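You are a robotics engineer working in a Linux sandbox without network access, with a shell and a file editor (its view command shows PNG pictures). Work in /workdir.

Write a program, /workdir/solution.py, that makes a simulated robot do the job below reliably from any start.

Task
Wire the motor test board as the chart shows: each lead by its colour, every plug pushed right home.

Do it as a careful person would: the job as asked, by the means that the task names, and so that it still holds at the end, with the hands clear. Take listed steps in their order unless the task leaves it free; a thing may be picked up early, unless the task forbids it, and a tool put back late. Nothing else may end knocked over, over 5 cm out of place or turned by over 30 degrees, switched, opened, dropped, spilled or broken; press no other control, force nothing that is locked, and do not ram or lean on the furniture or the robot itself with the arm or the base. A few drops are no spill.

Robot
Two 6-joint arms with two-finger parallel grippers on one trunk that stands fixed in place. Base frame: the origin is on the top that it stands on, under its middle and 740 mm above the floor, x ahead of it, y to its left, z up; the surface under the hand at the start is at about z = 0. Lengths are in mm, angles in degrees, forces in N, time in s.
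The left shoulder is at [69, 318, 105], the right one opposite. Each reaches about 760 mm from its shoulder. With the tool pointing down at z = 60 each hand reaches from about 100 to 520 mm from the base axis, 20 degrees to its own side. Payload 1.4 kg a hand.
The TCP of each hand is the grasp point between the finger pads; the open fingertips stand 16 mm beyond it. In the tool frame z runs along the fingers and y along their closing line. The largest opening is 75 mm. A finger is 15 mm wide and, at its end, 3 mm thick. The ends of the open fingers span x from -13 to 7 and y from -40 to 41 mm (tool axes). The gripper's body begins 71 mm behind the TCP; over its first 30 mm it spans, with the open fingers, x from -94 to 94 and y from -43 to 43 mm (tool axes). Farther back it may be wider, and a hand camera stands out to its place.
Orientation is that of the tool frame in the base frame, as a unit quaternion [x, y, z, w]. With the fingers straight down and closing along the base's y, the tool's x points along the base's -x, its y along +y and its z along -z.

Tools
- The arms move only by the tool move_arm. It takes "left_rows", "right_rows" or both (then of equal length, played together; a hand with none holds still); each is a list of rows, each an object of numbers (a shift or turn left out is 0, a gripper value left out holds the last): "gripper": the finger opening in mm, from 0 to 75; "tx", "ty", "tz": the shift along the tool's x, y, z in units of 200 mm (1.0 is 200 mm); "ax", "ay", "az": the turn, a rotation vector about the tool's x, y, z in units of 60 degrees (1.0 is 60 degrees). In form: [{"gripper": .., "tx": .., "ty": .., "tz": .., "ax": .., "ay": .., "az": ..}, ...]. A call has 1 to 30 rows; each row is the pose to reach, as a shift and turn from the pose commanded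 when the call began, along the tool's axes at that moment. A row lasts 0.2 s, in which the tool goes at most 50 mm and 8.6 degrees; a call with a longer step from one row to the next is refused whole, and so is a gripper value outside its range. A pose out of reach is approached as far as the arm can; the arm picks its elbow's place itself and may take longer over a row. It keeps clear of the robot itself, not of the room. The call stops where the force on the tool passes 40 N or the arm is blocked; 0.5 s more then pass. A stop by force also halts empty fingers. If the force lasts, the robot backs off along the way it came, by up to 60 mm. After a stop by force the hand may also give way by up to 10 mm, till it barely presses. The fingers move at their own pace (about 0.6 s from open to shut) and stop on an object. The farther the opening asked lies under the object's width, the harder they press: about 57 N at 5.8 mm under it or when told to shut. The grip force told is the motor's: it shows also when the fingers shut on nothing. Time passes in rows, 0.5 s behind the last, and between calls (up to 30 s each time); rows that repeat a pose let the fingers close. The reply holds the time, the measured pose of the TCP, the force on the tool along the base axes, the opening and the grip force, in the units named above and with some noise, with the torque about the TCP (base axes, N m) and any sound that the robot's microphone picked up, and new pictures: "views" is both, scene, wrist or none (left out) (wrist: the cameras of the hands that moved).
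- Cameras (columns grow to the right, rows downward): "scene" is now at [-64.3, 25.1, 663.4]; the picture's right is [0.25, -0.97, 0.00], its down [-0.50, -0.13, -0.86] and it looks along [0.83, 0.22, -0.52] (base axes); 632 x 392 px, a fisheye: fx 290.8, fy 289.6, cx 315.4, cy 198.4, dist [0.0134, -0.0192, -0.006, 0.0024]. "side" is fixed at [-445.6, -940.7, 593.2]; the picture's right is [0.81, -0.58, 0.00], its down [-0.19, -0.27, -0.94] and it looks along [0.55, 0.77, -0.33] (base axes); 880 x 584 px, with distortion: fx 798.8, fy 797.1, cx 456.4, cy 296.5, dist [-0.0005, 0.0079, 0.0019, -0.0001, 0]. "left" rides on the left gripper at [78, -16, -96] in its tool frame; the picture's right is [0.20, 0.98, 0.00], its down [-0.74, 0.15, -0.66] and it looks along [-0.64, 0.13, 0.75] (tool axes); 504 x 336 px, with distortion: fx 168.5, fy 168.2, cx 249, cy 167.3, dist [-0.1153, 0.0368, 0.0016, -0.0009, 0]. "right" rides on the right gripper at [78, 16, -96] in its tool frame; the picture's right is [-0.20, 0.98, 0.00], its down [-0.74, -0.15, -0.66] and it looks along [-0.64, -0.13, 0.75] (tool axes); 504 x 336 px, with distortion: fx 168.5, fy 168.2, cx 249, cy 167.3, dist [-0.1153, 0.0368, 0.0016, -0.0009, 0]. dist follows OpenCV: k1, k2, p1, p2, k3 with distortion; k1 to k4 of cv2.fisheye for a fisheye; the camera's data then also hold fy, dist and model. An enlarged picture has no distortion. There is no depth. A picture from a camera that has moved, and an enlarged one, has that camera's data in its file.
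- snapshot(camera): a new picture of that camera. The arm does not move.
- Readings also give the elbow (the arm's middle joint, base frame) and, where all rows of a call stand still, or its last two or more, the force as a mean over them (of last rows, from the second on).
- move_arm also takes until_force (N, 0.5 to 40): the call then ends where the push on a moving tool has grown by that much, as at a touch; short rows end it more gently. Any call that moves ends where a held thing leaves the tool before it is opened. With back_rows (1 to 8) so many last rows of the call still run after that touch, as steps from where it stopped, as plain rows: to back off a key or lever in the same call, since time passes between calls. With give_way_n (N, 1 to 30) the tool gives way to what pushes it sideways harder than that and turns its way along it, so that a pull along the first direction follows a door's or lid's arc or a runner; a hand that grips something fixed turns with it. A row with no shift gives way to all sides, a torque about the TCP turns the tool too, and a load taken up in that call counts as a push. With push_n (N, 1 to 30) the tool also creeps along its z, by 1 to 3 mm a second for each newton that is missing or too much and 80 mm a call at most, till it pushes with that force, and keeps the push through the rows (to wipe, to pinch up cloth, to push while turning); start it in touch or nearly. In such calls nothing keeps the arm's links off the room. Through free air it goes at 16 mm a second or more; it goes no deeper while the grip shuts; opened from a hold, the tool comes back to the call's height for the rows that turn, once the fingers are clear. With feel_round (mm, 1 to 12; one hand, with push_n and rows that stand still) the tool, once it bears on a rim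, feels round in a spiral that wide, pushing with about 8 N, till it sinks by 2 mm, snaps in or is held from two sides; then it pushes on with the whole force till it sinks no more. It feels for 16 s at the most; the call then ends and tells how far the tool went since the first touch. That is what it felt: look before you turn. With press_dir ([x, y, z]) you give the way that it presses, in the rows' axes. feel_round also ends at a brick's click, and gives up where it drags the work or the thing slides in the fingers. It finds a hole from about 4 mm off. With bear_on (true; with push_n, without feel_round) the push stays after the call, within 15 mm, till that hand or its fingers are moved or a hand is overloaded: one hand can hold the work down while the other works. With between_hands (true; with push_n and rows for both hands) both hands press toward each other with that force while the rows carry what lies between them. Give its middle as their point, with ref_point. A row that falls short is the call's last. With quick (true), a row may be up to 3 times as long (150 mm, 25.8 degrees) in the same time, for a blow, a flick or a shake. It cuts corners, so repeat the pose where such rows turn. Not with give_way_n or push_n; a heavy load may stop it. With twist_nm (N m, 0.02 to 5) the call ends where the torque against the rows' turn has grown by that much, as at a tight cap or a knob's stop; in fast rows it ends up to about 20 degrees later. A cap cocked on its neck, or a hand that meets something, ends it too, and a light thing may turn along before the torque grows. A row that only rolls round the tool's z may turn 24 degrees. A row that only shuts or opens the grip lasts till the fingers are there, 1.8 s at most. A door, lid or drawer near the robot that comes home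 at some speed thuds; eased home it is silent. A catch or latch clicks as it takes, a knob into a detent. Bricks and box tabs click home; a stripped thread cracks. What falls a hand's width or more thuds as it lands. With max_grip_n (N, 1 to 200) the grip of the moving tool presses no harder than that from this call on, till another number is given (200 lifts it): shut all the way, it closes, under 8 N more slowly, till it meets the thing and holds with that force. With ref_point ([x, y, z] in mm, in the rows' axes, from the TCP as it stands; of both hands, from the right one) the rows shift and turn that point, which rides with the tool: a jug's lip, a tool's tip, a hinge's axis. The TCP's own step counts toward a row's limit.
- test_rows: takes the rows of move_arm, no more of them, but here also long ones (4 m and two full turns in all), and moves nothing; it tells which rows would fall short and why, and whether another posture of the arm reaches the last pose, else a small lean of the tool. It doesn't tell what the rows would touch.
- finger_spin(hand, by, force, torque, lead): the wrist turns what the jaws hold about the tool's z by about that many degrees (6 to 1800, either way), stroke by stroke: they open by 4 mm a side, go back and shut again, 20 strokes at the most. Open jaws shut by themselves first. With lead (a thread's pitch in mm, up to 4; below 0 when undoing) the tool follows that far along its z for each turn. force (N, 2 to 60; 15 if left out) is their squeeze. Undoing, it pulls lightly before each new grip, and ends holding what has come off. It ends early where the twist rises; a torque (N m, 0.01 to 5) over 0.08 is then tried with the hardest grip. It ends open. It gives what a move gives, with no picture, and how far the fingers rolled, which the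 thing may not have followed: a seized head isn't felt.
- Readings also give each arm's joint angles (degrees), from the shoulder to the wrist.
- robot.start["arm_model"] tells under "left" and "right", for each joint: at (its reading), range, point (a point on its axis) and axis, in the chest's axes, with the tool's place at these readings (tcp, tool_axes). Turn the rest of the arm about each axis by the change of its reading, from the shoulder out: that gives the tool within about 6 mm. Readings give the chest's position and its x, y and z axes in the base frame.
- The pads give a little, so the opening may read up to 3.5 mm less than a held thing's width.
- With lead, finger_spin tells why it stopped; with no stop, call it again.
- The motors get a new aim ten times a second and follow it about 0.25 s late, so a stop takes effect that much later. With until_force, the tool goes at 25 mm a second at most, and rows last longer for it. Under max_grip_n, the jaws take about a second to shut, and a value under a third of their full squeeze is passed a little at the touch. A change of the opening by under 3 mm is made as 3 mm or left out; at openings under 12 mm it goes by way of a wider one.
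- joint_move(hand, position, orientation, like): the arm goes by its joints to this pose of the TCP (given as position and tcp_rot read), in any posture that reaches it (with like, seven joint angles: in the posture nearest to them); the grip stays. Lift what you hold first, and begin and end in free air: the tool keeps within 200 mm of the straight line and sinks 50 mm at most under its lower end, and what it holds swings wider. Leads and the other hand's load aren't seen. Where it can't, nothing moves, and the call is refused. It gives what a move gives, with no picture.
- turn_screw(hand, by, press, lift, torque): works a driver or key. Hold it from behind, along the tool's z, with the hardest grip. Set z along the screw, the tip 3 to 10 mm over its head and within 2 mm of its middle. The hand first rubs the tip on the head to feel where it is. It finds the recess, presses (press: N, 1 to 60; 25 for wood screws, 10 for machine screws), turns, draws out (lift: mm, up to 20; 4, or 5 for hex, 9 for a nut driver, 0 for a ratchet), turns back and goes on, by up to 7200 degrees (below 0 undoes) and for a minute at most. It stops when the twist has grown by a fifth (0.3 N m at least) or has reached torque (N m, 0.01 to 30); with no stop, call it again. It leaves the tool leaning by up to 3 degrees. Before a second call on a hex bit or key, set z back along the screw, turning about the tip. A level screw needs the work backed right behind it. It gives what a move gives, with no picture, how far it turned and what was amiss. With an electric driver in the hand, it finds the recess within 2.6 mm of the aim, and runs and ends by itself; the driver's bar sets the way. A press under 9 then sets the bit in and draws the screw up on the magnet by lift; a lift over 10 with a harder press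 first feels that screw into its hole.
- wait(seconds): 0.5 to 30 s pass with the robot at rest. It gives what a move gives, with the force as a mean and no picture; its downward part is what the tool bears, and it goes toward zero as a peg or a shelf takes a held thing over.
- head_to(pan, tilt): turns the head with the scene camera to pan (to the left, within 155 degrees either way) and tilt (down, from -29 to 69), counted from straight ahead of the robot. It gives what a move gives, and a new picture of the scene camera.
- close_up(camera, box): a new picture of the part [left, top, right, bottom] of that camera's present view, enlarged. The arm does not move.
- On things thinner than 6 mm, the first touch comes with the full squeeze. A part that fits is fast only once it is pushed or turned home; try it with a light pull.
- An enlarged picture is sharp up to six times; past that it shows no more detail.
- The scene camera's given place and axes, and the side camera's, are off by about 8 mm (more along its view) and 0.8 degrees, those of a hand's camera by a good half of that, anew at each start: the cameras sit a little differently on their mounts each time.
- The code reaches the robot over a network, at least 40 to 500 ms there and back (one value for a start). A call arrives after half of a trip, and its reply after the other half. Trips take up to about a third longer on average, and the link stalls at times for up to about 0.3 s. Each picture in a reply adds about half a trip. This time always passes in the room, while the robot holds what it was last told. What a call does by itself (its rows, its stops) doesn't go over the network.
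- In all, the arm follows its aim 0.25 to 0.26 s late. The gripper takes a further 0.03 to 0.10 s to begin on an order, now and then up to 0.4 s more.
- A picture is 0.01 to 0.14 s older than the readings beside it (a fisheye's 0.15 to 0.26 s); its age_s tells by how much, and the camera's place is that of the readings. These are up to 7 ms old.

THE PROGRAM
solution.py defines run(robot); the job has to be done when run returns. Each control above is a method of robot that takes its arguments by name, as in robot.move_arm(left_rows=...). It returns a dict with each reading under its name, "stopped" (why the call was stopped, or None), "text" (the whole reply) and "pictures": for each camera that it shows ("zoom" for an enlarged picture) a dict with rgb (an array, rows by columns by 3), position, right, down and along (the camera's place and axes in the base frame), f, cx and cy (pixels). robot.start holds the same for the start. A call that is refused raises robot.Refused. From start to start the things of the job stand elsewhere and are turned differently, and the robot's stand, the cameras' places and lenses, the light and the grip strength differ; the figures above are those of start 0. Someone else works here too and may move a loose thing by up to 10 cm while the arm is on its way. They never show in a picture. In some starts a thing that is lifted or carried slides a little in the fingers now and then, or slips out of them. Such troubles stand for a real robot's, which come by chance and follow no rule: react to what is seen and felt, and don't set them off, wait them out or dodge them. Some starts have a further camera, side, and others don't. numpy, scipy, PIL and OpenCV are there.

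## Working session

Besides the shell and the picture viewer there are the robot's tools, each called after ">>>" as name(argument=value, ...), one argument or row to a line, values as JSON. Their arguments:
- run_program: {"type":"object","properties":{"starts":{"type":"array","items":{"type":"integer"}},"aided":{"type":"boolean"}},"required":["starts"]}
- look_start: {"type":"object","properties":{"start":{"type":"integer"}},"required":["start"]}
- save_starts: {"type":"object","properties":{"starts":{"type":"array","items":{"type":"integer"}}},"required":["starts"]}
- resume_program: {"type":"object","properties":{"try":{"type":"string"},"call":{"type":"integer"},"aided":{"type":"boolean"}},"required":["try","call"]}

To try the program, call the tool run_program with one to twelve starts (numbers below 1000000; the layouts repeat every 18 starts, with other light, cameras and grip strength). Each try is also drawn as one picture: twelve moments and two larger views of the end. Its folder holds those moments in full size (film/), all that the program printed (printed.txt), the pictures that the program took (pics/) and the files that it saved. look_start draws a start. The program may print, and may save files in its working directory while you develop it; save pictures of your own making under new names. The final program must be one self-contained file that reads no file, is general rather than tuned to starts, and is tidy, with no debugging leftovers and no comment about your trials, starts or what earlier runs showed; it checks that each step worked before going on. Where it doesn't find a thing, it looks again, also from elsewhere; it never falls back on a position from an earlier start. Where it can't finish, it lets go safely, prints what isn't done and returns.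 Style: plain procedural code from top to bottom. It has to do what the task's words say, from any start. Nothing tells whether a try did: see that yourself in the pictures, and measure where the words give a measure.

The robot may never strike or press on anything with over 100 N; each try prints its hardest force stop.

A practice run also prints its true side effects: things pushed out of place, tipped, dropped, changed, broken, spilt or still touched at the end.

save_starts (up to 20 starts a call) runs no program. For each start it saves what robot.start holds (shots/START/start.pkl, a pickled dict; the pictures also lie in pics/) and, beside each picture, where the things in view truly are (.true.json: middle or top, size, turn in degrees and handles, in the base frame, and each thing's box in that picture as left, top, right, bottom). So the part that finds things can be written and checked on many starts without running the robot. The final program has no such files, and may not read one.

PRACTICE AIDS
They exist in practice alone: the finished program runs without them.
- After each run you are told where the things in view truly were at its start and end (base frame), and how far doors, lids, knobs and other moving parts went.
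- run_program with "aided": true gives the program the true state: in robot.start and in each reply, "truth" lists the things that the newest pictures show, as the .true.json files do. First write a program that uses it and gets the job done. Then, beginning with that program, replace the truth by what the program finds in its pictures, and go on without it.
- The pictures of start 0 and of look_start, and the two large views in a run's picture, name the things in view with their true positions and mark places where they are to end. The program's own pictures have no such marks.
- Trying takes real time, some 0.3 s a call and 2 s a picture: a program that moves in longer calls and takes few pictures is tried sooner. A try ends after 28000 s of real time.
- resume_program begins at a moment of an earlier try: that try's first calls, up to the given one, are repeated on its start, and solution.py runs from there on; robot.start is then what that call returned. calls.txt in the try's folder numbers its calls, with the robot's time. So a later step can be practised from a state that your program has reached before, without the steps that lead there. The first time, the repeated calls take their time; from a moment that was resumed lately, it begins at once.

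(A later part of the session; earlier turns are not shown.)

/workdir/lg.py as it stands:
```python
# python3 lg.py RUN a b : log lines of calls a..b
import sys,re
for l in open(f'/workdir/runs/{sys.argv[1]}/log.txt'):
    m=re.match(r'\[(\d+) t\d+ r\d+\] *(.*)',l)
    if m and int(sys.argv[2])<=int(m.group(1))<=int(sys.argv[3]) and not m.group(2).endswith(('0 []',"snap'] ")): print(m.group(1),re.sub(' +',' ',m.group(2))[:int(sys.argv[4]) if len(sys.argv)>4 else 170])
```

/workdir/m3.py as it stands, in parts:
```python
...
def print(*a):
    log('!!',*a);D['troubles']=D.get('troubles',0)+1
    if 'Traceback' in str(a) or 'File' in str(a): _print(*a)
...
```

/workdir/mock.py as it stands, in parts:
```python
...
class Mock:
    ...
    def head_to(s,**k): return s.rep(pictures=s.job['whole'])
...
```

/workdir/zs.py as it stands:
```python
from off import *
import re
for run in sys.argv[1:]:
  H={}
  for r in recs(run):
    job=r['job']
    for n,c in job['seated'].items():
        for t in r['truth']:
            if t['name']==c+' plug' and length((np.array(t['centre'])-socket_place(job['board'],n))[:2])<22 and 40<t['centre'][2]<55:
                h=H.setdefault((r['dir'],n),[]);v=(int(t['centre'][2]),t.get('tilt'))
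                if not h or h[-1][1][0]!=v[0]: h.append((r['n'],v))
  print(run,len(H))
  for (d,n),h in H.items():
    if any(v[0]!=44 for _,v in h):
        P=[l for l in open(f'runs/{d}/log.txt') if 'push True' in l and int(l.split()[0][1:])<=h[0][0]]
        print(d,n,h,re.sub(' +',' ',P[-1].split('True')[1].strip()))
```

```bash
cd /workdir && for s in 17 29 36 37 47 49 13; do echo "# $s"; python3 lg.py 059_start$s 70 260 200 | grep -E "laid|==|see|ste|plan|put|!!" | sed -n 4,22p; done | cut -c1-190
```

```text
# 17
93 see 180 [([-36, 458, 6], -92, 0.94), ([-78, 457, 6], -95, 0.91)]
99 ste 55 [([-36, 466, 5], -93, 91, 0.94), ([-79, 466, 5], -91, 91, 0.61)] T [([-68, 462, 6], 90), ([-26, 463, 6], 90)]
99 plan left 67 28 [-59. 51. 43. 74. 94. 31.]
106 laid [19 11 30]
150 == black ['POWER'] 1
154 see 360 [([153, 79, 20], 2, 0.39)]
157 see 360 [([151, 78, 19], -1, 0.44), ([78, -6, 18], 114, 0.42), ([152, 3, 20], -8, 0.4)]
167 ste 170 [([74, -8, 19], 67, 86, 0.41)] T [([80, -13, 21], 70), ([-62, -110, 44], 1)]
180 laid [-136 -243 30]
212 == black ['POWER'] 1
214 see 180 [([-110, -283, 6], -101, 0.91)]
220 ste 55 [([-113, -290, 8], -100, 86, 0.89)] T [([-105, -291, 6], 90)]
220 plan left 43 28 [ 56. 13. 109. 55. 79. 106.]
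# 29
97 ste 55 [([-22, 409, 7], -108, 91, 0.98), ([18, 395, 7], -109, 89, 0.94)] T [([-24, 406, 6], 90), ([16, 392, 6], 90)]
97 plan left 17 28 [-62. 49. 51. 78. 92. 8.]
104 laid [16 13 30]
148 == black ['POWER'] 1
152 see 360 [([78, -112, 18], -58, 0.42), ([74, -40, 18], -119, 0.38)]
165 ste 170 [([74, -45, 19], 82, 100, 0.66), ([-84, -1, 39], -150, 74, 0.34)] T [([-77, -111, 44], 1), ([68, -47, 20], 73)]
180 put down [ 0 -232 6]
184 == black ['FUSE OUT', 'POWER'] 2
186 see 180 [([12, -166, 18], 28, 0.84), ([15, -236, 7], 54, 0.79)]
192 ste 55 [([19, -233, 8], 54, 83, 0.85), ([12, -246, 5], 53, 95, 0.32)] T [([13, -236, 6], 86), ([13, -165, 17], 90)]
192 plan left -3 28 [ 63. 29. 85. 71. 101. -63.]
199 laid [-133 -245 30]
245 == black ['POWER'] 1
247 see 180 [([-75, -263, 6], -123, 0.83)]
253 ste 55 [([-72, -263, 8], -124, 87, 0.85)] T [([-78, -265, 6], 90)]
253 plan left -1 28 [ 49. 8. 114. 56. 81. 105.]
# 36
96 ste 55 [([8, 489, 5], -96, 91, 0.96), ([-34, 494, 5], -94, 94, 0.8)] T [([-33, 492, 6], 90), ([9, 487, 6], 90)]
96 plan left 67 28 [-56. 51. 44. 75. 96. 21.]
104 laid [29 3 30]
147 == black ['POWER'] 1
151 see 360 [([75, -29, 18], -125, 0.42)]
156 see 360 [([184, 13, 18], -161, 0.47), ([76, -28, 18], -124, 0.41), ([149, 76, 22], 3, 0.38)]
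164 ste 170 [([71, -33, 19], 67, 72, 0.73)] T [([69, -32, 21], 70), ([-75, -107, 44], 1)]
170 ste 55 [([71, -36, 24], 70, 67, 0.44)] T [([69, -32, 21], 70)]
170 plan left 42 28 [21. 29. 77. 83. 95. 84.]
176 ste 55 [([70, -33, 19], 65, 72, 0.7)] T [([69, -32, 21], 70)]
176 plan left 323 28 [ 39. 31. 79. 85. 106. -105.]
189 put down [-192 -222 6]
193 == black ['POWER'] 2
195 see 180 [([-203, -232, 6], -157, 0.87)]
201 ste 55 [([-206, -233, 6], -158, 78, 0.94)] T [([-208, -232, 7], 85)]
201 plan left -5 28 [ 65. 15. 105. 60. 81. 84.]
# 37
96 ste 55 [([4, 469, 5], -96, 91, 0.96), ([-39, 474, 5], -100, 83, 0.8)] T [([-41, 474, 6], 90), ([1, 468, 6], 90)]
96 plan left 17 28 [-60. 48. 51. 79. 89. 21.]
103 laid [31 1 30]
146 == black ['POWER'] 1
150 see 360 [([75, -38, 18], -117, 0.47)]
155 see 360 [([75, -39, 18], -117, 0.48), ([207, 19, 6], 84, 0.41), ([150, 74, 22], 2, 0.4)]
163 ste 170 [([74, -38, 20], 61, 67, 0.62), ([-97, 82, 35], -98, 81, 0.35)] T [([65, -38, 21], 70), ([-79, -107, 44], 1)]
169 ste 55 [([71, -41, 21], 60, 72, 0.51)] T [([65, -38, 21], 70)]
169 plan left 253 28 [23. 25. 84. 81. 92. 82.]
183 put down [ -50 -251 6]
187 == black ['POWER'] 2
189 see 180 [([-47, -263, 6], -120, 0.85)]
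195 ste 55 [([-49, -259, 21], -93, 49, 0.75)] T [([-58, -253, 6], 90)]
195 plan left 15 28 [ 51. 23. 94. 60. 78. 108.]
201 ste 55 [([-49, -245, 7], -107, 91, 0.96)] T [([-57, -243, 6], 89)]
201 plan left 22 28 [ 51. 22. 91. 65. 78. 106.]
207 ste 55 [([-50, -244, 14], -86, 59, 0.82)] T [([-59, -241, 6], 88)]
207 plan left 23 28 [ 50. 20. 98. 60. 78. 105.]
212 !! black lead: the fingers did not close on the plug alone
# 47
92 see 180 [([-21, 412, 6], -110, 0.92), ([19, 400, 6], -110, 0.92)]
99 ste 55 [([18, 397, 5], -110, 89, 0.98), ([-21, 410, 6], -109, 90, 0.96)] T [([-26, 409, 6], 90), ([14, 396, 6], 90)]
99 plan left 16 28 [-57. 51. 45. 81. 92. 13.]
106 laid [16 14 30]
149 == black ['POWER'] 1
151 see 180 [([65, -111, 19], 43, 0.77)]
157 ste 55 [([66, -109, 17], 46, 88, 0.58)] T [([63, -109, 17], 90)]
157 plan left 49 28 [ 49. 27. 92. 76. 113. -55.]
# 49
99 ste 55 [([22, 423, 11], -61, 88, 0.94), ([-16, 404, 11], -60, 91, 0.87)] T [([-16, 400, 6], 90), ([21, 419, 6], 90)]
99 plan left 17 28 [-70. 54. 39. 86. 90. 52.]
109 laid [-122 -249 30]
154 == black ['POWER'] 1
156 see 180 [([-79, -314, 6], -105, 0.8)]
162 ste 55 [([-82, -310, 5], -105, 88, 0.83)] T [([-78, -316, 6], 90)]
162 plan left 21 28 [ 49. 8. 115. 56. 77. 113.]
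# 13
99 ste 55 [([22, 424, 11], -61, 87, 0.94), ([-16, 405, 11], -61, 89, 0.86)] T [([-19, 397, 6], 90), ([17, 416, 6], 90)]
99 plan left 15 28 [-70. 54. 40. 86. 90. 52.]
110 laid [-122 -249 30]
157 == black ['POWER'] 1
159 see 180 [([-43, -295, 6], -99, 0.91)]
165 ste 55 [([-47, -290, 5], -101, 92, 0.94)] T [([-45, -299, 6], 90)]
165 plan left 23 28 [ 42. 8. 115. 56. 77. 111.]
```

```bash
cd /workdir; cmp <(cat src/p*.py) solution.py && echo plain
```

```text
plain
```

>>> run_program(
  starts=[72,73,74,75,76,77,78,79],
)

```text
start 72: the program ran to its end; ended at 1360 s after 968 calls; force stops 0; side effects: none; picture: runs/060_start72/film.png
truly, at the start (base frame, mm): red lead middle [134.0, 759.0, 3.0]; red plug middle [107.0, 679.0, 6.0], turned -5.0 degrees; red plug middle [149.0, 676.0, 6.0], turned 176.0 degrees; black lead middle [316.0, 774.0, 3.0]; black plug middle [285.0, 695.0, 6.0], turned -7.0 degrees; black plug middle [327.0, 690.0, 6.0], turned 174.0 degrees; blue lead middle [493.0, 672.0, 3.0]; blue plug middle [467.0, 592.0, 6.0], turned -4.0 degrees; blue plug middle [509.0, 589.0, 6.0], turned 177.0 degrees; yellow lead middle [424.0, 684.0, 3.0]; yellow plug middle [394.0, 605.0, 6.0], turned -8.0 degrees; yellow plug middle [435.0, 600.0, 6.0], turned 174.0 degrees; green lead middle [449.0, -236.0, 3.0]; green plug middle [414.0, -159.0, 6.0], turned -170.0 degrees; green plug middle [455.0, -152.0, 6.0], turned 10.0 degrees; white lead middle [531.0, -347.0, 3.0]
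truly, at the end (base frame, mm): red lead middle [262.0, 208.0, 63.0]; red plug middle [248.0, 164.0, 44.0], turned 121.0 degrees; red plug middle [247.0, 294.0, 44.0], turned -140.0 degrees; black lead middle [305.0, 137.0, 80.0]; black plug middle [248.0, 96.0, 44.0], turned 155.0 degrees; black plug middle [320.0, 204.0, 44.0], turned -134.0 degrees; blue lead middle [410.0, 326.0, 58.0]; blue plug middle [435.0, 319.0, 44.0], turned -155.0 degrees; blue plug middle [362.0, 282.0, 44.0], turned -69.0 degrees; yellow lead middle [426.0, 220.0, 97.0]; yellow plug middle [362.0, 232.0, 44.0], turned 101.0 degrees; yellow plug middle [436.0, 243.0, 44.0], turned -168.0 degrees; green lead middle [414.0, 136.0, 85.0]; green plug middle [436.0, 167.0, 44.0], turned -43.0 degrees; green plug middle [362.0, 176.0, 44.0], turned 180.0 degrees; white lead middle [403.0, 68.0, 80.0]
yellow lead: the plug cannot be stood up
The board is wired as the chart shows.

start 73: the program ran to its end; ended at 1569 s after 1062 calls; force stops 0; side effects: none; picture: runs/060_start73/film.png
truly, at the start (base frame, mm): red lead middle [21.0, 741.0, 3.0]; red plug middle [48.0, 661.0, 6.0], turned 32.0 degrees; red plug middle [83.0, 684.0, 6.0], turned -147.0 degrees; black lead middle [271.0, 739.0, 3.0]; black plug middle [241.0, 660.0, 6.0], turned -7.0 degrees; black plug middle [283.0, 655.0, 6.0], turned 175.0 degrees; blue lead middle [354.0, 688.0, 3.0]; blue plug middle [352.0, 603.0, 6.0], turned 12.0 degrees; blue plug middle [393.0, 613.0, 6.0], turned -167.0 degrees; yellow lead middle [489.0, 766.0, 3.0]; yellow plug middle [452.0, 690.0, 6.0], turned -13.0 degrees; yellow plug middle [493.0, 682.0, 6.0], turned 168.0 degrees; green lead middle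 [352.0, -252.0, 3.0]; green plug middle [336.0, -169.0, 6.0], turned 177.0 degrees; green plug middle [378.0, -172.0, 6.0], turned -4.0 degrees; white lead middle [612.0, -326.0, 3.0]
truly, at the end (base frame, mm): red lead middle [204.0, 195.0, 65.0]; red plug middle [214.0, 147.0, 44.0], turned 92.0 degrees; red plug middle [211.0, 277.0, 44.0], turned -172.0 degrees; black lead middle [273.0, 119.0, 77.0]; black plug middle [215.0, 79.0, 44.0], turned 147.0 degrees; black plug middle [285.0, 188.0, 44.0], turned -140.0 degrees; blue lead middle [376.0, 309.0, 56.0]; blue plug middle [398.0, 305.0, 44.0], turned 159.0 degrees; blue plug middle [325.0, 268.0, 44.0], turned -74.0 degrees; yellow lead middle [391.0, 206.0, 88.0]; yellow plug middle [326.0, 218.0, 44.0], turned 141.0 degrees; yellow plug middle [400.0, 229.0, 44.0], turned -170.0 degrees; green lead middle [379.0, 129.0, 95.0]; green plug middle [402.0, 153.0, 44.0], turned -47.0 degrees; green plug middle [328.0, 161.0, 44.0], turned 175.0 degrees; white lead middle [365.0, 67.0, 64.0]
yellow lead: the plug has slipped in the fingers
white lead: the fingers did not close on the plug alone
The board is wired as the chart shows.

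start 74: the program ran to its end; ended at 1208 s after 928 calls; force stops 0; side effects: none; picture: runs/060_start74/film.png
truly, at the start (base frame, mm): red lead middle [209.0, 579.0, 3.0]; red plug middle [214.0, 494.0, 6.0], turned 17.0 degrees; red plug middle [254.0, 507.0, 6.0], turned -162.0 degrees; black lead middle [293.0, 634.0, 3.0]; black plug middle [293.0, 549.0, 6.0], turned 14.0 degrees; black plug middle [333.0, 560.0, 6.0], turned -165.0 degrees; blue lead middle [470.0, 516.0, 3.0]; blue plug middle [445.0, 435.0, 6.0], turned -3.0 degrees; blue plug middle [487.0, 433.0, 6.0], turned 178.0 degrees; yellow lead middle [586.0, 600.0, 3.0]; yellow plug middle [531.0, 535.0, 6.0], turned -27.0 degrees; yellow plug middle [569.0, 517.0, 6.0], turned 154.0 degrees; green lead middle [472.0, -463.0, 3.0]; green plug middle [425.0, -393.0, 6.0], turned -160.0 degrees; green plug middle [465.0, -379.0, 6.0], turned 19.0 degrees; white lead middle [625.0, -414.0, 3.0]
truly, at the end (base frame, mm): red lead middle [242.0, 65.0, 60.0]; red plug middle [241.0, 17.0, 44.0], turned 99.0 degrees; red plug middle [254.0, 146.0, 44.0], turned 118.0 degrees; black lead middle [295.0, -16.0, 78.0]; black plug middle [234.0, -51.0, 44.0], turned 143.0 degrees; black plug middle [317.0, 49.0, 44.0], turned -158.0 degrees; blue lead middle [413.0, 112.0, 103.0]; blue plug middle [443.0, 151.0, 44.0], turned 137.0 degrees; blue plug middle [366.0, 123.0, 44.0], turned -97.0 degrees; yellow lead middle [429.0, 62.0, 89.0]; yellow plug middle [436.0, 76.0, 44.0], turned 171.0 degrees; yellow plug middle [361.0, 73.0, 44.0], turned -104.0 degrees; green lead middle [389.0, 14.0, 57.0]; green plug middle [428.0, 0.0, 46.0], turned 64.0 degrees; green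 plug middle [356.0, 17.0, 44.0], turned -20.0 degrees; white lead middle [401.0, -24.0, 94.0]
white lead: the fingers did not close on the plug alone
The board is wired as the chart shows.

start 75: the program ran to its end; ended at 1479 s after 1076 calls; force stops 0; side effects: none; picture: runs/060_start75/film.png
truly, at the start (base frame, mm): red lead middle [127.0, 495.0, 3.0]; red plug middle [112.0, 412.0, 6.0], turned 3.0 degrees; red plug middle [153.0, 415.0, 6.0], turned -175.0 degrees; black lead middle [307.0, 409.0, 3.0]; black plug middle [321.0, 325.0, 6.0], turned 23.0 degrees; black plug middle [359.0, 342.0, 6.0], turned -156.0 degrees; blue lead middle [483.0, 404.0, 3.0]; blue plug middle [453.0, 325.0, 6.0], turned -7.0 degrees; blue plug middle [495.0, 321.0, 6.0], turned 174.0 degrees; yellow lead middle [603.0, 412.0, 3.0]; yellow plug middle [567.0, 336.0, 6.0], turned -11.0 degrees; yellow plug middle [609.0, 328.0, 6.0], turned 170.0 degrees; green lead middle [438.0, -551.0, 3.0]; green plug middle [413.0, -470.0, 6.0], turned -177.0 degrees; green plug middle [455.0, -468.0, 6.0], turned 3.0 degrees; white lead middle [604.0, -550.0, 3.0]
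truly, at the end (base frame, mm): red lead middle [303.0, -15.0, 75.0]; red plug middle [265.0, 58.0, 44.0], turned 152.0 degrees; red plug middle [265.0, -72.0, 44.0], turned -173.0 degrees; black lead middle [327.0, -90.0, 73.0]; black plug middle [337.0, -32.0, 44.0], turned 107.0 degrees; black plug middle [264.0, -140.0, 44.0], turned -29.0 degrees; blue lead middle [426.0, 43.0, 111.0]; blue plug middle [454.0, 81.0, 44.0], turned 129.0 degrees; blue plug middle [379.0, 46.0, 44.0], turned -105.0 degrees; yellow lead middle [437.0, -25.0, 76.0]; yellow plug middle [453.0, 5.0, 44.0], turned 164.0 degrees; yellow plug middle [379.0, -4.0, 44.0], turned -65.0 degrees; green lead middle [446.0, -89.0, 84.0]; green plug middle [379.0, -60.0, 44.0], turned 15.0 degrees; green plug middle [453.0, -70.0, 44.0], turned 8.0 degrees; white lead middle [421.0, -153.0, 91.0]
yellow lead: the plug cannot be stood up
green lead: stopped in row 15 (right hand): the held thing left the tool; the commanded pose is now the measured one
white lead: the fingers did not close on the plug alone
white lead: stopped in row 1 (right hand): the held thing left the tool; the commanded pose is now the measured one
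white lead: the fingers did not close on the plug alone
The board is wired as the chart shows.

start 76: the program ran to its end; ended at 1235 s after 853 calls; force stops 0; side effects: none; picture: runs/060_start76/film.png
truly, at the start (base frame, mm): red lead middle [209.0, 629.0, 3.0]; red plug middle [157.0, 562.0, 6.0], turned -24.0 degrees; red plug middle [195.0, 545.0, 6.0], turned 157.0 degrees; black lead middle [292.0, 651.0, 3.0]; black plug middle [277.0, 568.0, 6.0], turned 3.0 degrees; black plug middle [320.0, 571.0, 6.0], turned -173.0 degrees; blue lead middle [287.0, 553.0, 3.0]; blue plug middle [317.0, 474.0, 6.0], turned 34.0 degrees; blue plug middle [351.0, 498.0, 6.0], turned -144.0 degrees; yellow lead middle [547.0, 502.0, 3.0]; yellow plug middle [532.0, 419.0, 6.0], turned 4.0 degrees; yellow plug middle [574.0, 422.0, 6.0], turned -175.0 degrees; green lead middle [376.0, -387.0, 3.0]; green plug middle [377.0, -304.0, 7.0], turned -57.0 degrees; green plug middle [420.0, -313.0, 6.0], turned 165.0 degrees; white lead middle [590.0, -499.0, 3.0]
truly, at the end (base frame, mm): red lead middle [232.0, 87.0, 64.0]; red plug middle [238.0, 167.0, 44.0], turned 166.0 degrees; red plug middle [247.0, 38.0, 44.0], turned -77.0 degrees; black lead middle [306.0, 41.0, 74.0]; black plug middle [316.0, 83.0, 44.0], turned 27.0 degrees; black plug middle [252.0, -30.0, 44.0], turned 143.0 degrees; blue lead middle [407.0, 153.0, 93.0]; blue plug middle [353.0, 164.0, 44.0], turned 88.0 degrees; blue plug middle [424.0, 205.0, 44.0], turned 142.0 degrees; yellow lead middle [414.0, 143.0, 83.0]; yellow plug middle [430.0, 129.0, 44.0], turned 132.0 degrees; yellow plug middle [356.0, 114.0, 44.0], turned -99.0 degrees; green lead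 middle [380.0, -365.0, 3.0]; green plug middle [385.0, -269.0, 7.0], turned -52.0 degrees; green plug middle [427.0, -307.0, 6.0], turned 167.0 degrees; white lead middle [415.0, 29.0, 82.0]
green lead: it is caught in a cloth and would drag it out of place
white lead: the plug has slipped in the fingers
Not done: green into C, green into 3.

start 77: the program ran to its end; ended at 1664 s after 1285 calls; force stops 1, the hardest at 40 N; side effects: none; picture: runs/060_start77/film.png
truly, at the start (base frame, mm): red lead middle [154.0, 804.0, 3.0]; red plug middle [145.0, 720.0, 6.0], turned 8.0 degrees; red plug middle [186.0, 727.0, 6.0], turned -171.0 degrees; black lead middle [438.0, 722.0, 3.0]; black plug middle [381.0, 660.0, 6.0], turned -29.0 degrees; black plug middle [417.0, 640.0, 6.0], turned 153.0 degrees; blue lead middle [299.0, 743.0, 3.0]; blue plug middle [289.0, 659.0, 6.0], turned 7.0 degrees; blue plug middle [330.0, 664.0, 6.0], turned -172.0 degrees; yellow lead middle [521.0, 681.0, 3.0]; yellow plug middle [471.0, 612.0, 6.0], turned -22.0 degrees; yellow plug middle [510.0, 597.0, 6.0], turned 159.0 degrees; green lead middle [389.0, -213.0, 3.0]; green plug middle [378.0, -129.0, 6.0], turned 173.0 degrees; green plug middle [419.0, -134.0, 6.0], turned -7.0 degrees; white lead middle [462.0, -288.0, 3.0]
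truly, at the end (base frame, mm): red lead middle [215.0, 258.0, 81.0]; red plug middle [196.0, 325.0, 44.0], turned -108.0 degrees; red plug middle [206.0, 195.0, 44.0], turned 84.0 degrees; black lead middle [269.0, 197.0, 78.0]; black plug middle [212.0, 128.0, 44.0], turned 176.0 degrees; black plug middle [275.0, 241.0, 44.0], turned -173.0 degrees; blue lead middle [371.0, 365.0, 63.0]; blue plug middle [381.0, 364.0, 44.0], turned -147.0 degrees; blue plug middle [311.0, 322.0, 44.0], turned -61.0 degrees; yellow lead middle [349.0, 263.0, 60.0]; yellow plug middle [388.0, 288.0, 44.0], turned -22.0 degrees; yellow plug middle [314.0, 272.0, 44.0], turned -118.0 degrees; green lead middle [383.0, 185.0, 90.0]; green plug middle [319.0, 216.0, 44.0], turned 21.0 degrees; green plug middle [394.0, 213.0, 44.0], turned -37.0 degrees; white lead middle [376.0, 128.0, 50.0]
yellow lead: the plug has slipped in the fingers
yellow lead: the fingers did not close on the plug alone
yellow lead: the plug does not show clearly
green lead: the plug cannot be stood up
The board is wired as the chart shows.

start 78: the program ran to its end; ended at 1814 s after 1291 calls; force stops 0; side effects: none; picture: runs/060_start78/film.png
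truly, at the start (base frame, mm): red lead middle [220.0, 514.0, 3.0]; red plug middle [183.0, 438.0, 6.0], turned -13.0 degrees; red plug middle [224.0, 430.0, 6.0], turned 168.0 degrees; black lead middle [384.0, 409.0, 3.0]; black plug middle [357.0, 329.0, 6.0], turned -5.0 degrees; black plug middle [399.0, 325.0, 6.0], turned 176.0 degrees; blue lead middle [464.0, 413.0, 3.0]; blue plug middle [458.0, 338.0, 6.0], turned -7.0 degrees; blue plug middle [500.0, 333.0, 6.0], turned 173.0 degrees; yellow lead middle [485.0, 550.0, 3.0]; yellow plug middle [451.0, 473.0, 6.0], turned 97.0 degrees; yellow plug middle [493.0, 466.0, 6.0], turned 172.0 degrees; green lead middle [435.0, -514.0, 3.0]; green plug middle [408.0, -434.0, 6.0], turned -175.0 degrees; green plug middle [450.0, -430.0, 6.0], turned 4.0 degrees; white lead middle [602.0, -539.0, 3.0]
truly, at the end (base frame, mm): red lead middle [276.0, -56.0, 66.0]; red plug middle [249.0, 23.0, 44.0], turned 101.0 degrees; red plug middle [252.0, -106.0, 44.0], turned -172.0 degrees; black lead middle [322.0, -135.0, 95.0]; black plug middle [253.0, -174.0, 44.0], turned 11.0 degrees; black plug middle [323.0, -65.0, 44.0], turned 103.0 degrees; blue lead middle [404.0, 56.0, 66.0]; blue plug middle [364.0, 14.0, 44.0], turned 114.0 degrees; blue plug middle [437.0, 51.0, 44.0], turned 168.0 degrees; yellow lead middle [406.0, -5.0, 83.0]; yellow plug middle [365.0, -36.0, 44.0], turned 110.0 degrees; yellow plug middle [438.0, -25.0, 44.0], turned -121.0 degrees; green lead middle [428.0, -75.0, 102.0]; green plug middle [366.0, -92.0, 44.0], turned 56.0 degrees; green plug middle [439.0, -101.0, 44.0], turned 52.0 degrees; white lead middle [417.0, -140.0, 105.0]
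white lead: the fingers did not close on the plug alone
white lead: the fingers did not close on the plug alone
white lead: the fingers did not close on the plug alone
white lead: the fingers did not close on the plug alone
white lead: the fingers did not close on the plug alone
white lead: the fingers did not close on the plug alone
white lead: the fingers did not close on the plug alone
white lead: the fingers did not close on the plug alone
black lead: the plug cannot be stood up
black lead: the fingers did not close on the plug alone
The board is wired as the chart shows.

start 79: the program ran to its end; ended at 988 s after 800 calls; force stops 0; side effects: none; picture: runs/060_start79/film.png
truly, at the start (base frame, mm): red lead middle [185.0, 653.0, 3.0]; red plug middle [148.0, 577.0, 6.0], turned -12.0 degrees; red plug middle [189.0, 568.0, 6.0], turned 169.0 degrees; black lead middle [329.0, 645.0, 3.0]; black plug middle [287.0, 572.0, 6.0], turned -16.0 degrees; black plug middle [327.0, 561.0, 6.0], turned 165.0 degrees; blue lead middle [476.0, 570.0, 3.0]; blue plug middle [459.0, 506.0, 6.0], turned -28.0 degrees; blue plug middle [497.0, 486.0, 6.0], turned 153.0 degrees; yellow lead middle [564.0, 648.0, 3.0]; yellow plug middle [499.0, 594.0, 6.0], turned -24.0 degrees; yellow plug middle [533.0, 570.0, 6.0], turned 145.0 degrees; green lead middle [372.0, -342.0, 4.0]; green plug middle [369.0, -258.0, 7.0], turned -60.0 degrees; green plug middle [410.0, -265.0, 6.0], turned 166.0 degrees; white lead middle [438.0, -417.0, 3.0]
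truly, at the end (base frame, mm): red lead middle [227.0, 133.0, 75.0]; red plug middle [242.0, 216.0, 44.0], turned 154.0 degrees; red plug middle [244.0, 86.0, 44.0], turned -117.0 degrees; black lead middle [287.0, 82.0, 62.0]; black plug middle [315.0, 127.0, 44.0], turned 33.0 degrees; black plug middle [245.0, 19.0, 44.0], turned 101.0 degrees; blue lead middle [406.0, 242.0, 64.0]; blue plug middle [430.0, 243.0, 44.0], turned 150.0 degrees; blue plug middle [357.0, 206.0, 44.0], turned -174.0 degrees; yellow lead middle [424.0, 178.0, 78.0]; yellow plug middle [431.0, 167.0, 44.0], turned -177.0 degrees; yellow plug middle [357.0, 156.0, 44.0], turned -94.0 degrees; green lead middle [374.0, -313.0, 4.0]; green plug middle [376.0, -217.0, 8.0], turned -44.0 degrees; green plug middle [421.0, -256.0, 6.0], turned 169.0 degrees; white lead middle [408.0, 1.0, 90.0]
green lead: it is caught in a cloth and would drag it out of place
Not done: green into C, green into 3.
```

```bash
cd /workdir && cp -r src src_060 && ls runs/060_start72/film runs/060_start72/pics | head -30; ls runs/060_start72/pics | tail -5; cat zm.py
```

```text
runs/060_start72/film:
00_0s.png
01_176s.png
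02_371s.png
03_617s.png
04_749s.png
05_893s.png
06_986s.png
07_1047s.png
08_1180s.png
09_1267s.png
10_1288s.png
11_1360s.png

runs/060_start72/pics:
000_left.json
000_left.png
000_right.json
000_right.png
000_scene.json
000_scene.png
000_side.json
000_side.png
001_scene.json
001_scene.png
002_zoom.json
002_zoom.png
008_scene.json
008_scene.png
009_zoom.json
970_zoom.png
983_zoom.json
983_zoom.png
989_zoom.json
989_zoom.png
# python3 zm.py RUN a b [kind] : the zoom pictures a..b of a run; kind = h(ead) or w(rist); numbered with their call
import sys,glob,json,cv2,numpy as np,os
d=glob.glob('runs/'+sys.argv[1]+'*')[0];a,b=int(sys.argv[2]),int(sys.argv[3]);kind=(sys.argv[4:]or['hw'])[0]
calls=[l.split() for l in open(d+'/calls.txt')];cu=[(int(c[0]),c[1]) for c in calls if c[3]=='close_up']
F=sorted(glob.glob(d+'/pics/*_zoom.png'),key=lambda f:int(f.split('/')[-1].split('_')[0]));print(len(F),len(cu))
H=int(os.environ.get('H',200));ims=[]
for f,(n,t) in zip(F,cu):
    if not a<=n<=b: continue
    j=json.load(open(f[:-3]+'json'));k='h' if j['position'][2]>550 else 'w'
    if k not in kind: continue
    im=cv2.imread(f);im=cv2.resize(im,(int(im.shape[1]*H/im.shape[0]),H),interpolation=cv2.INTER_AREA);cv2.putText(im,f'{n} t{t}',(3,14),0,.5,(0,255,255),2);ims.append(im)
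W=1600;rows=[[]]
for im in ims:
    if sum(i.shape[1] for i in rows[-1])+im.shape[1]>W: rows.append([])
    rows[-1].append(im)
cv2.imwrite('v/a.png',np.vstack([np.hstack(r+[np.zeros((H,W-sum(i.shape[1] for i in r),3),np.uint8)]) for r in rows]));print(len(ims))
```

```bash
cd /workdir && cat > ends.py <<'EOF'
import sys,glob,cv2,numpy as np
ims=[]
for d in sorted(glob.glob('runs/'+sys.argv[1]+'_*'),key=lambda d:int(d.split('start')[1])):
    F=sorted(glob.glob(d+'/pics/*_zoom.png'),key=lambda f:int(f.split('/')[-1].split('_')[0]))
    im=cv2.imread(F[-1]);h,w=im.shape[:2];im=im[int(.06*h):int(.84*h),int(.11*w):int(.89*w)]
    im=cv2.resize(im,(420,420),interpolation=cv2.INTER_AREA);cv2.putText(im,d[5:],(3,14),0,.5,(0,255,255),2);ims.append(im)
while len(ims)%4: ims.append(np.zeros_like(ims[0]))
cv2.imwrite('v/a.png',np.vstack([np.hstack(ims[i:i+4]) for i in range(0,len(ims),4)]))
EOF
python3 ends.py 060
```

```text
(no output)
```

View /workdir/v/a.png

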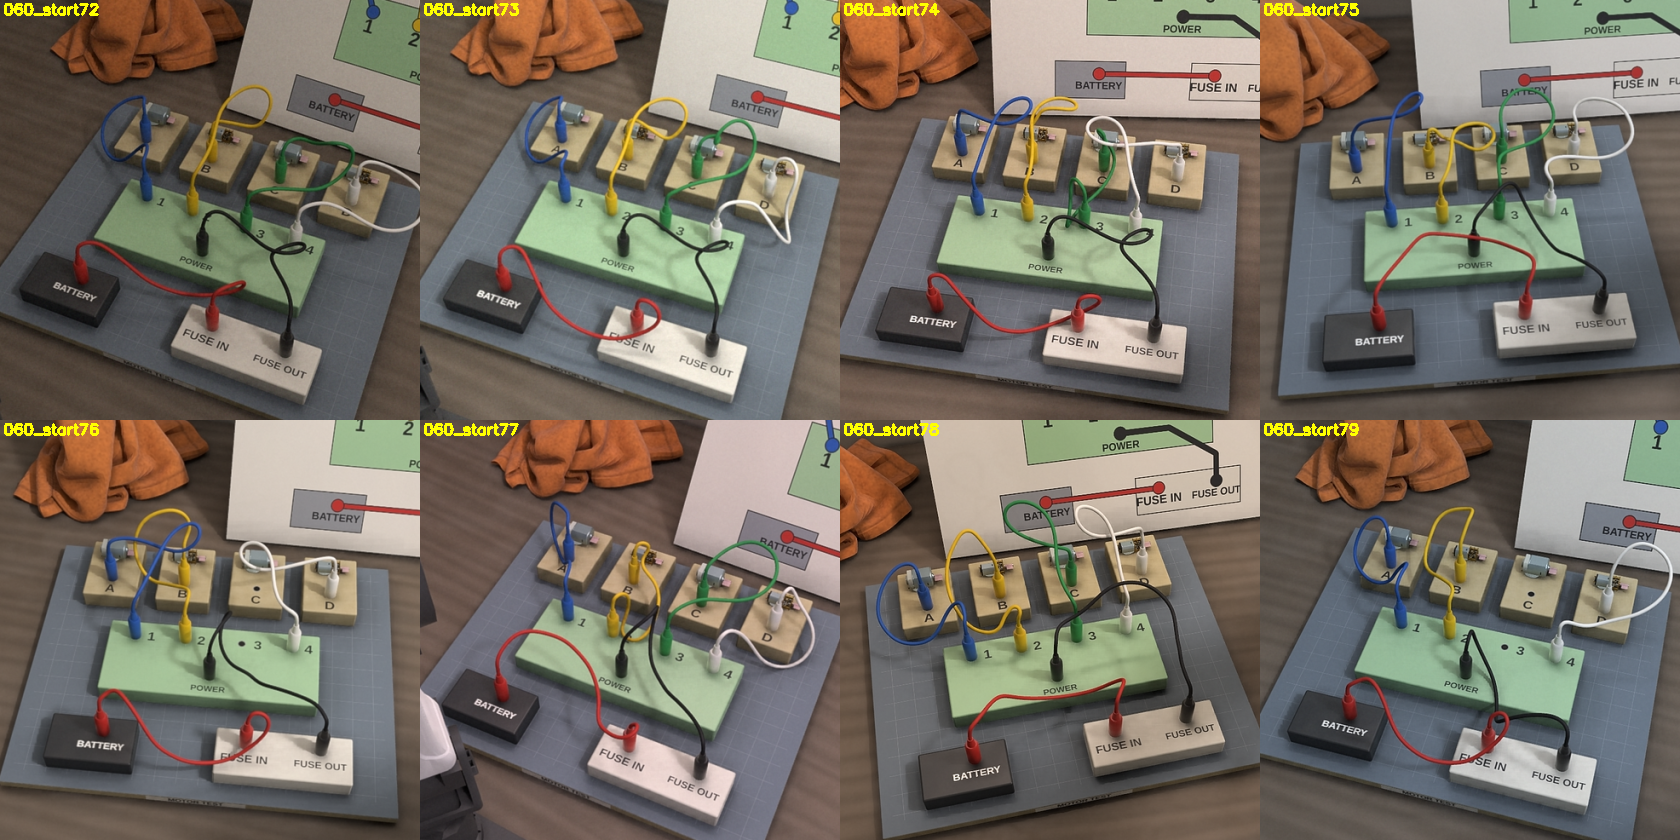

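```bash
cd /workdir && sed -n 1,3p runs/060_start74/calls.txt | cut -c1-300; H=260 python3 zm.py 060_start74 200 680 h
```

```text
1 1.3 s head_to
2 1.4 s close_up
3 4.9 s move_arm
177 177
43
```

View /workdir/v/a.png

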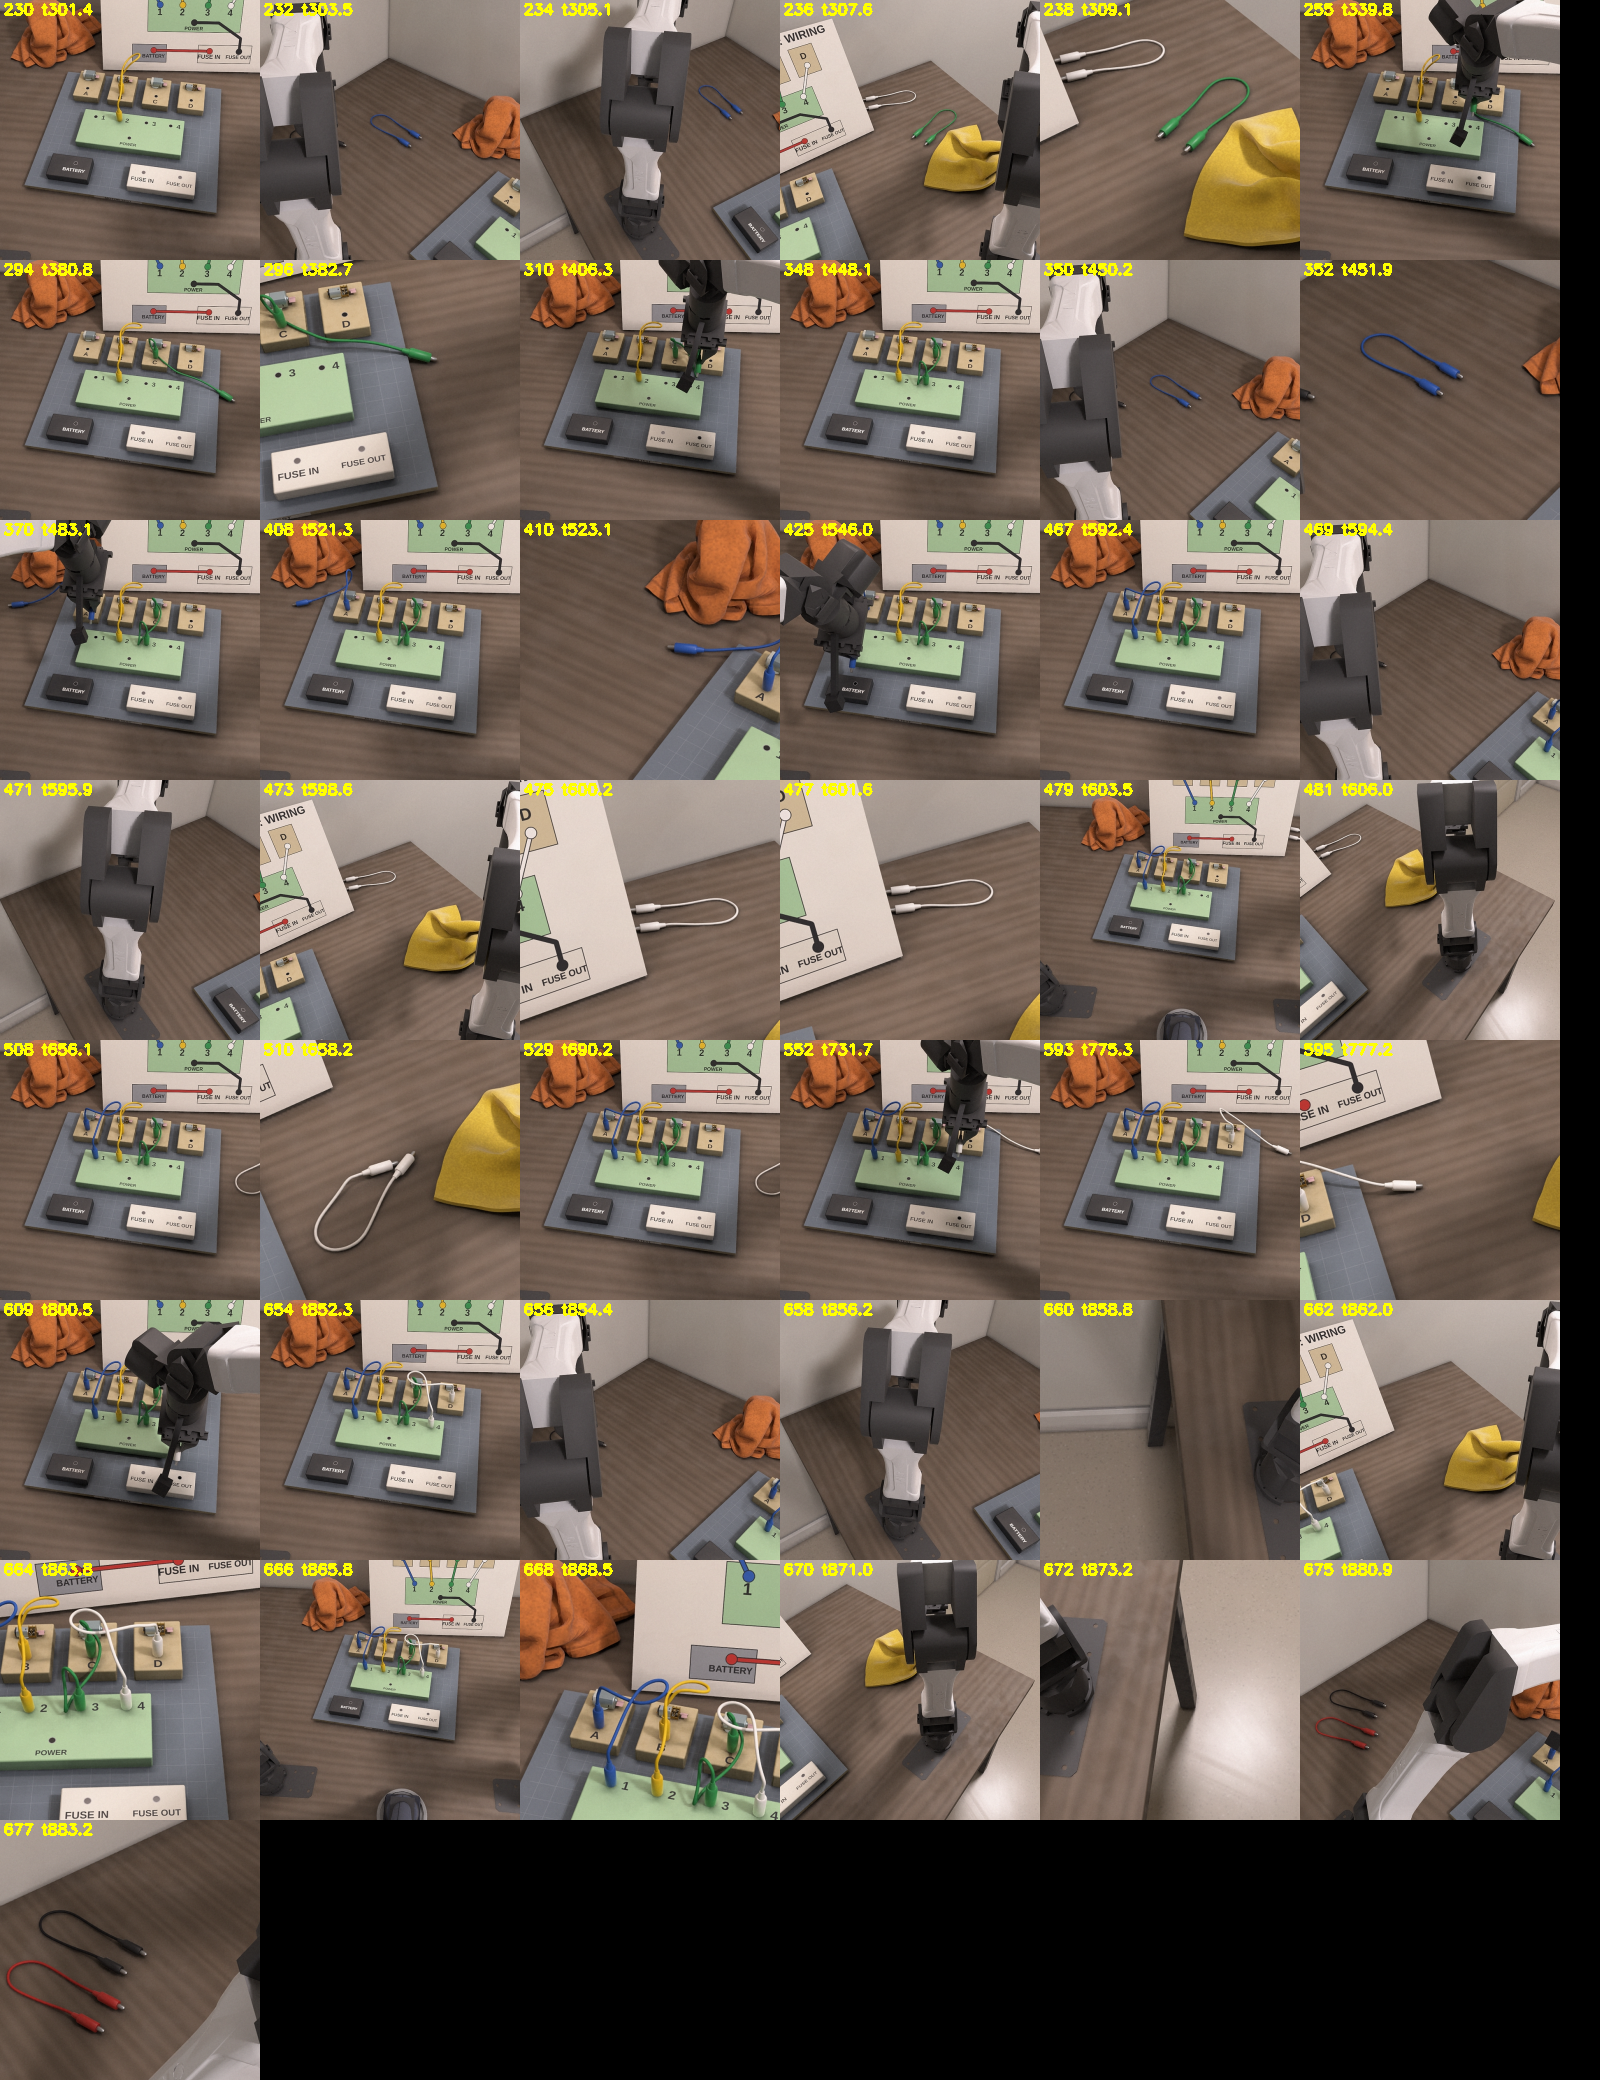

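```bash
cd /workdir && sed -n 255,348p runs/060_start74/calls.txt | awk '{printf "%s:%s:%s ", $1,$2,$4}'; echo; python3 zs.py 05 2>/dev/null | cut -c1-200 | tail -32; cat > solution.py <<'EOF'
def run(robot):
    r=robot.head_to(pan=0.0,tilt=55.0)
    for t in r['truth']:
        if t['name']=='green plug': print(t)
EOF
```

```text
255:339.8:close_up 256:340.2:close_up 257:341.7:move_arm 258:342.5:move_arm 259:343.5:move_arm 260:344.8:move_arm 261:345.8:move_arm 262:347.1:move_arm 263:348.7:move_arm 264:350.0:move_arm 265:350.8:move_arm 266:351.6:move_arm 267:352.9:move_arm 268:354.1:move_arm 269:354.2:close_up 270:354.6:test_rows 271:357.0:move_arm 272:358.4:move_arm 273:359.2:move_arm 274:359.3:close_up 275:360.5:move_arm 276:361.4:move_arm 277:362.2:move_arm 278:363.0:move_arm 279:364.2:move_arm 280:364.4:test_rows 281:365.6:move_arm 282:365.7:test_rows 283:367.1:move_arm 284:367.2:test_rows 285:368.2:move_arm 286:368.3:test_rows 287:369.9:move_arm 288:370.7:move_arm 289:371.5:move_arm 290:372.7:move_arm 291:374.1:move_arm 292:379.6:move_arm 293:380.7:head_to 294:380.8:close_up 295:382.5:head_to 296:382.7:close_up 297:389.2:move_arm 298:390.3:wait 299:390.4:close_up 300:391.9:move_arm 301:393.0:wait 302:393.1:close_up 303:395.0:move_arm 304:395.8:move_arm 305:397.2:move_arm 306:398.2:move_arm 307:399.6:move_arm 308:404.8:move_arm 309:406.1:head_to 310:406.3:close_up 311:406.7:close_up 312:408.2:move_arm 313:409.2:move_arm 314:410.2:move_arm 315:411.6:move_arm 316:412.4:move_arm 317:414.1:move_arm 318:415.4:move_arm 319:416.8:move_arm 320:418.1:move_arm 321:419.4:move_arm 322:420.7:move_arm 323:421.9:move_arm 324:422.0:close_up 325:422.4:test_rows 326:425.0:move_arm 327:425.8:move_arm 328:427.2:move_arm 329:428.0:move_arm 330:428.1:close_up 331:429.6:move_arm 332:430.3:move_arm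 333:431.6:move_arm 334:431.7:test_rows 335:433.0:move_arm 336:433.1:test_rows 337:434.5:move_arm 338:434.6:test_rows 339:435.6:move_arm 340:435.7:test_rows 341:437.5:move_arm 342:438.4:move_arm 343:439.1:move_arm 344:440.2:move_arm 345:441.6:move_arm 346:446.8:move_arm 347:447.9:head_to 348:448.1:close_up 
05 165
050_start20 B [(141, (46, 3))] [ 0.1 -0.1 -8.1] 1 2.1/-1 6.5/11 12.3/17 14.2/19 19.1/21 20.8/25
050_start29 B [(159, (44, 2)), (281, (45, 3)), (331, (44, 1))] [ 0.2 0. -9.1] 1 2.5/2 5.3/12 11.1/15 11.9/20
050_start29 C [(643, (44, 1)), (705, (45, 3))] [ 0.1 -1.1 -9.5] 3 2.2/5 5.6/12 11.2/17 13.5/21
050_start30 B [(128, (44, 1)), (424, (45, 4)), (462, (44, 1)), (534, (45, 4)), (579, (46, 14))] [ 0.1 0. -9.4] 1 2.2/2 5.7/13 11.4/17 12.2/20
050_start30 3 [(756, (44, 1)), (1002, (46, 4))] [ 0. 0.1 -9.4] 1 1.5/2 7.0/10 14.4/15 17.5/18
053_start51 B [(152, (44, 2)), (204, (45, 4)), (236, (46, 4)), (340, (44, 0)), (380, (45, 4))] [ 0.3 1.1 -9.1] 1 1.7/3 5.7/11 11.7/15 12.3/20
054_start47 FUSE OUT [(925, (44, 1)), (1009, (46, 3)), (1232, (44, 1))] [ 0.1 -0.2 -9.4] 9 2.4/2 5.7/12 12.8/14 15.0/20
058_start47 BATTERY [(279, (44, 0)), (346, (45, 4))] [ 0.2 -0. -9.6] 3 2.7/3 5.5/13 10.6/15 11.7/20
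```

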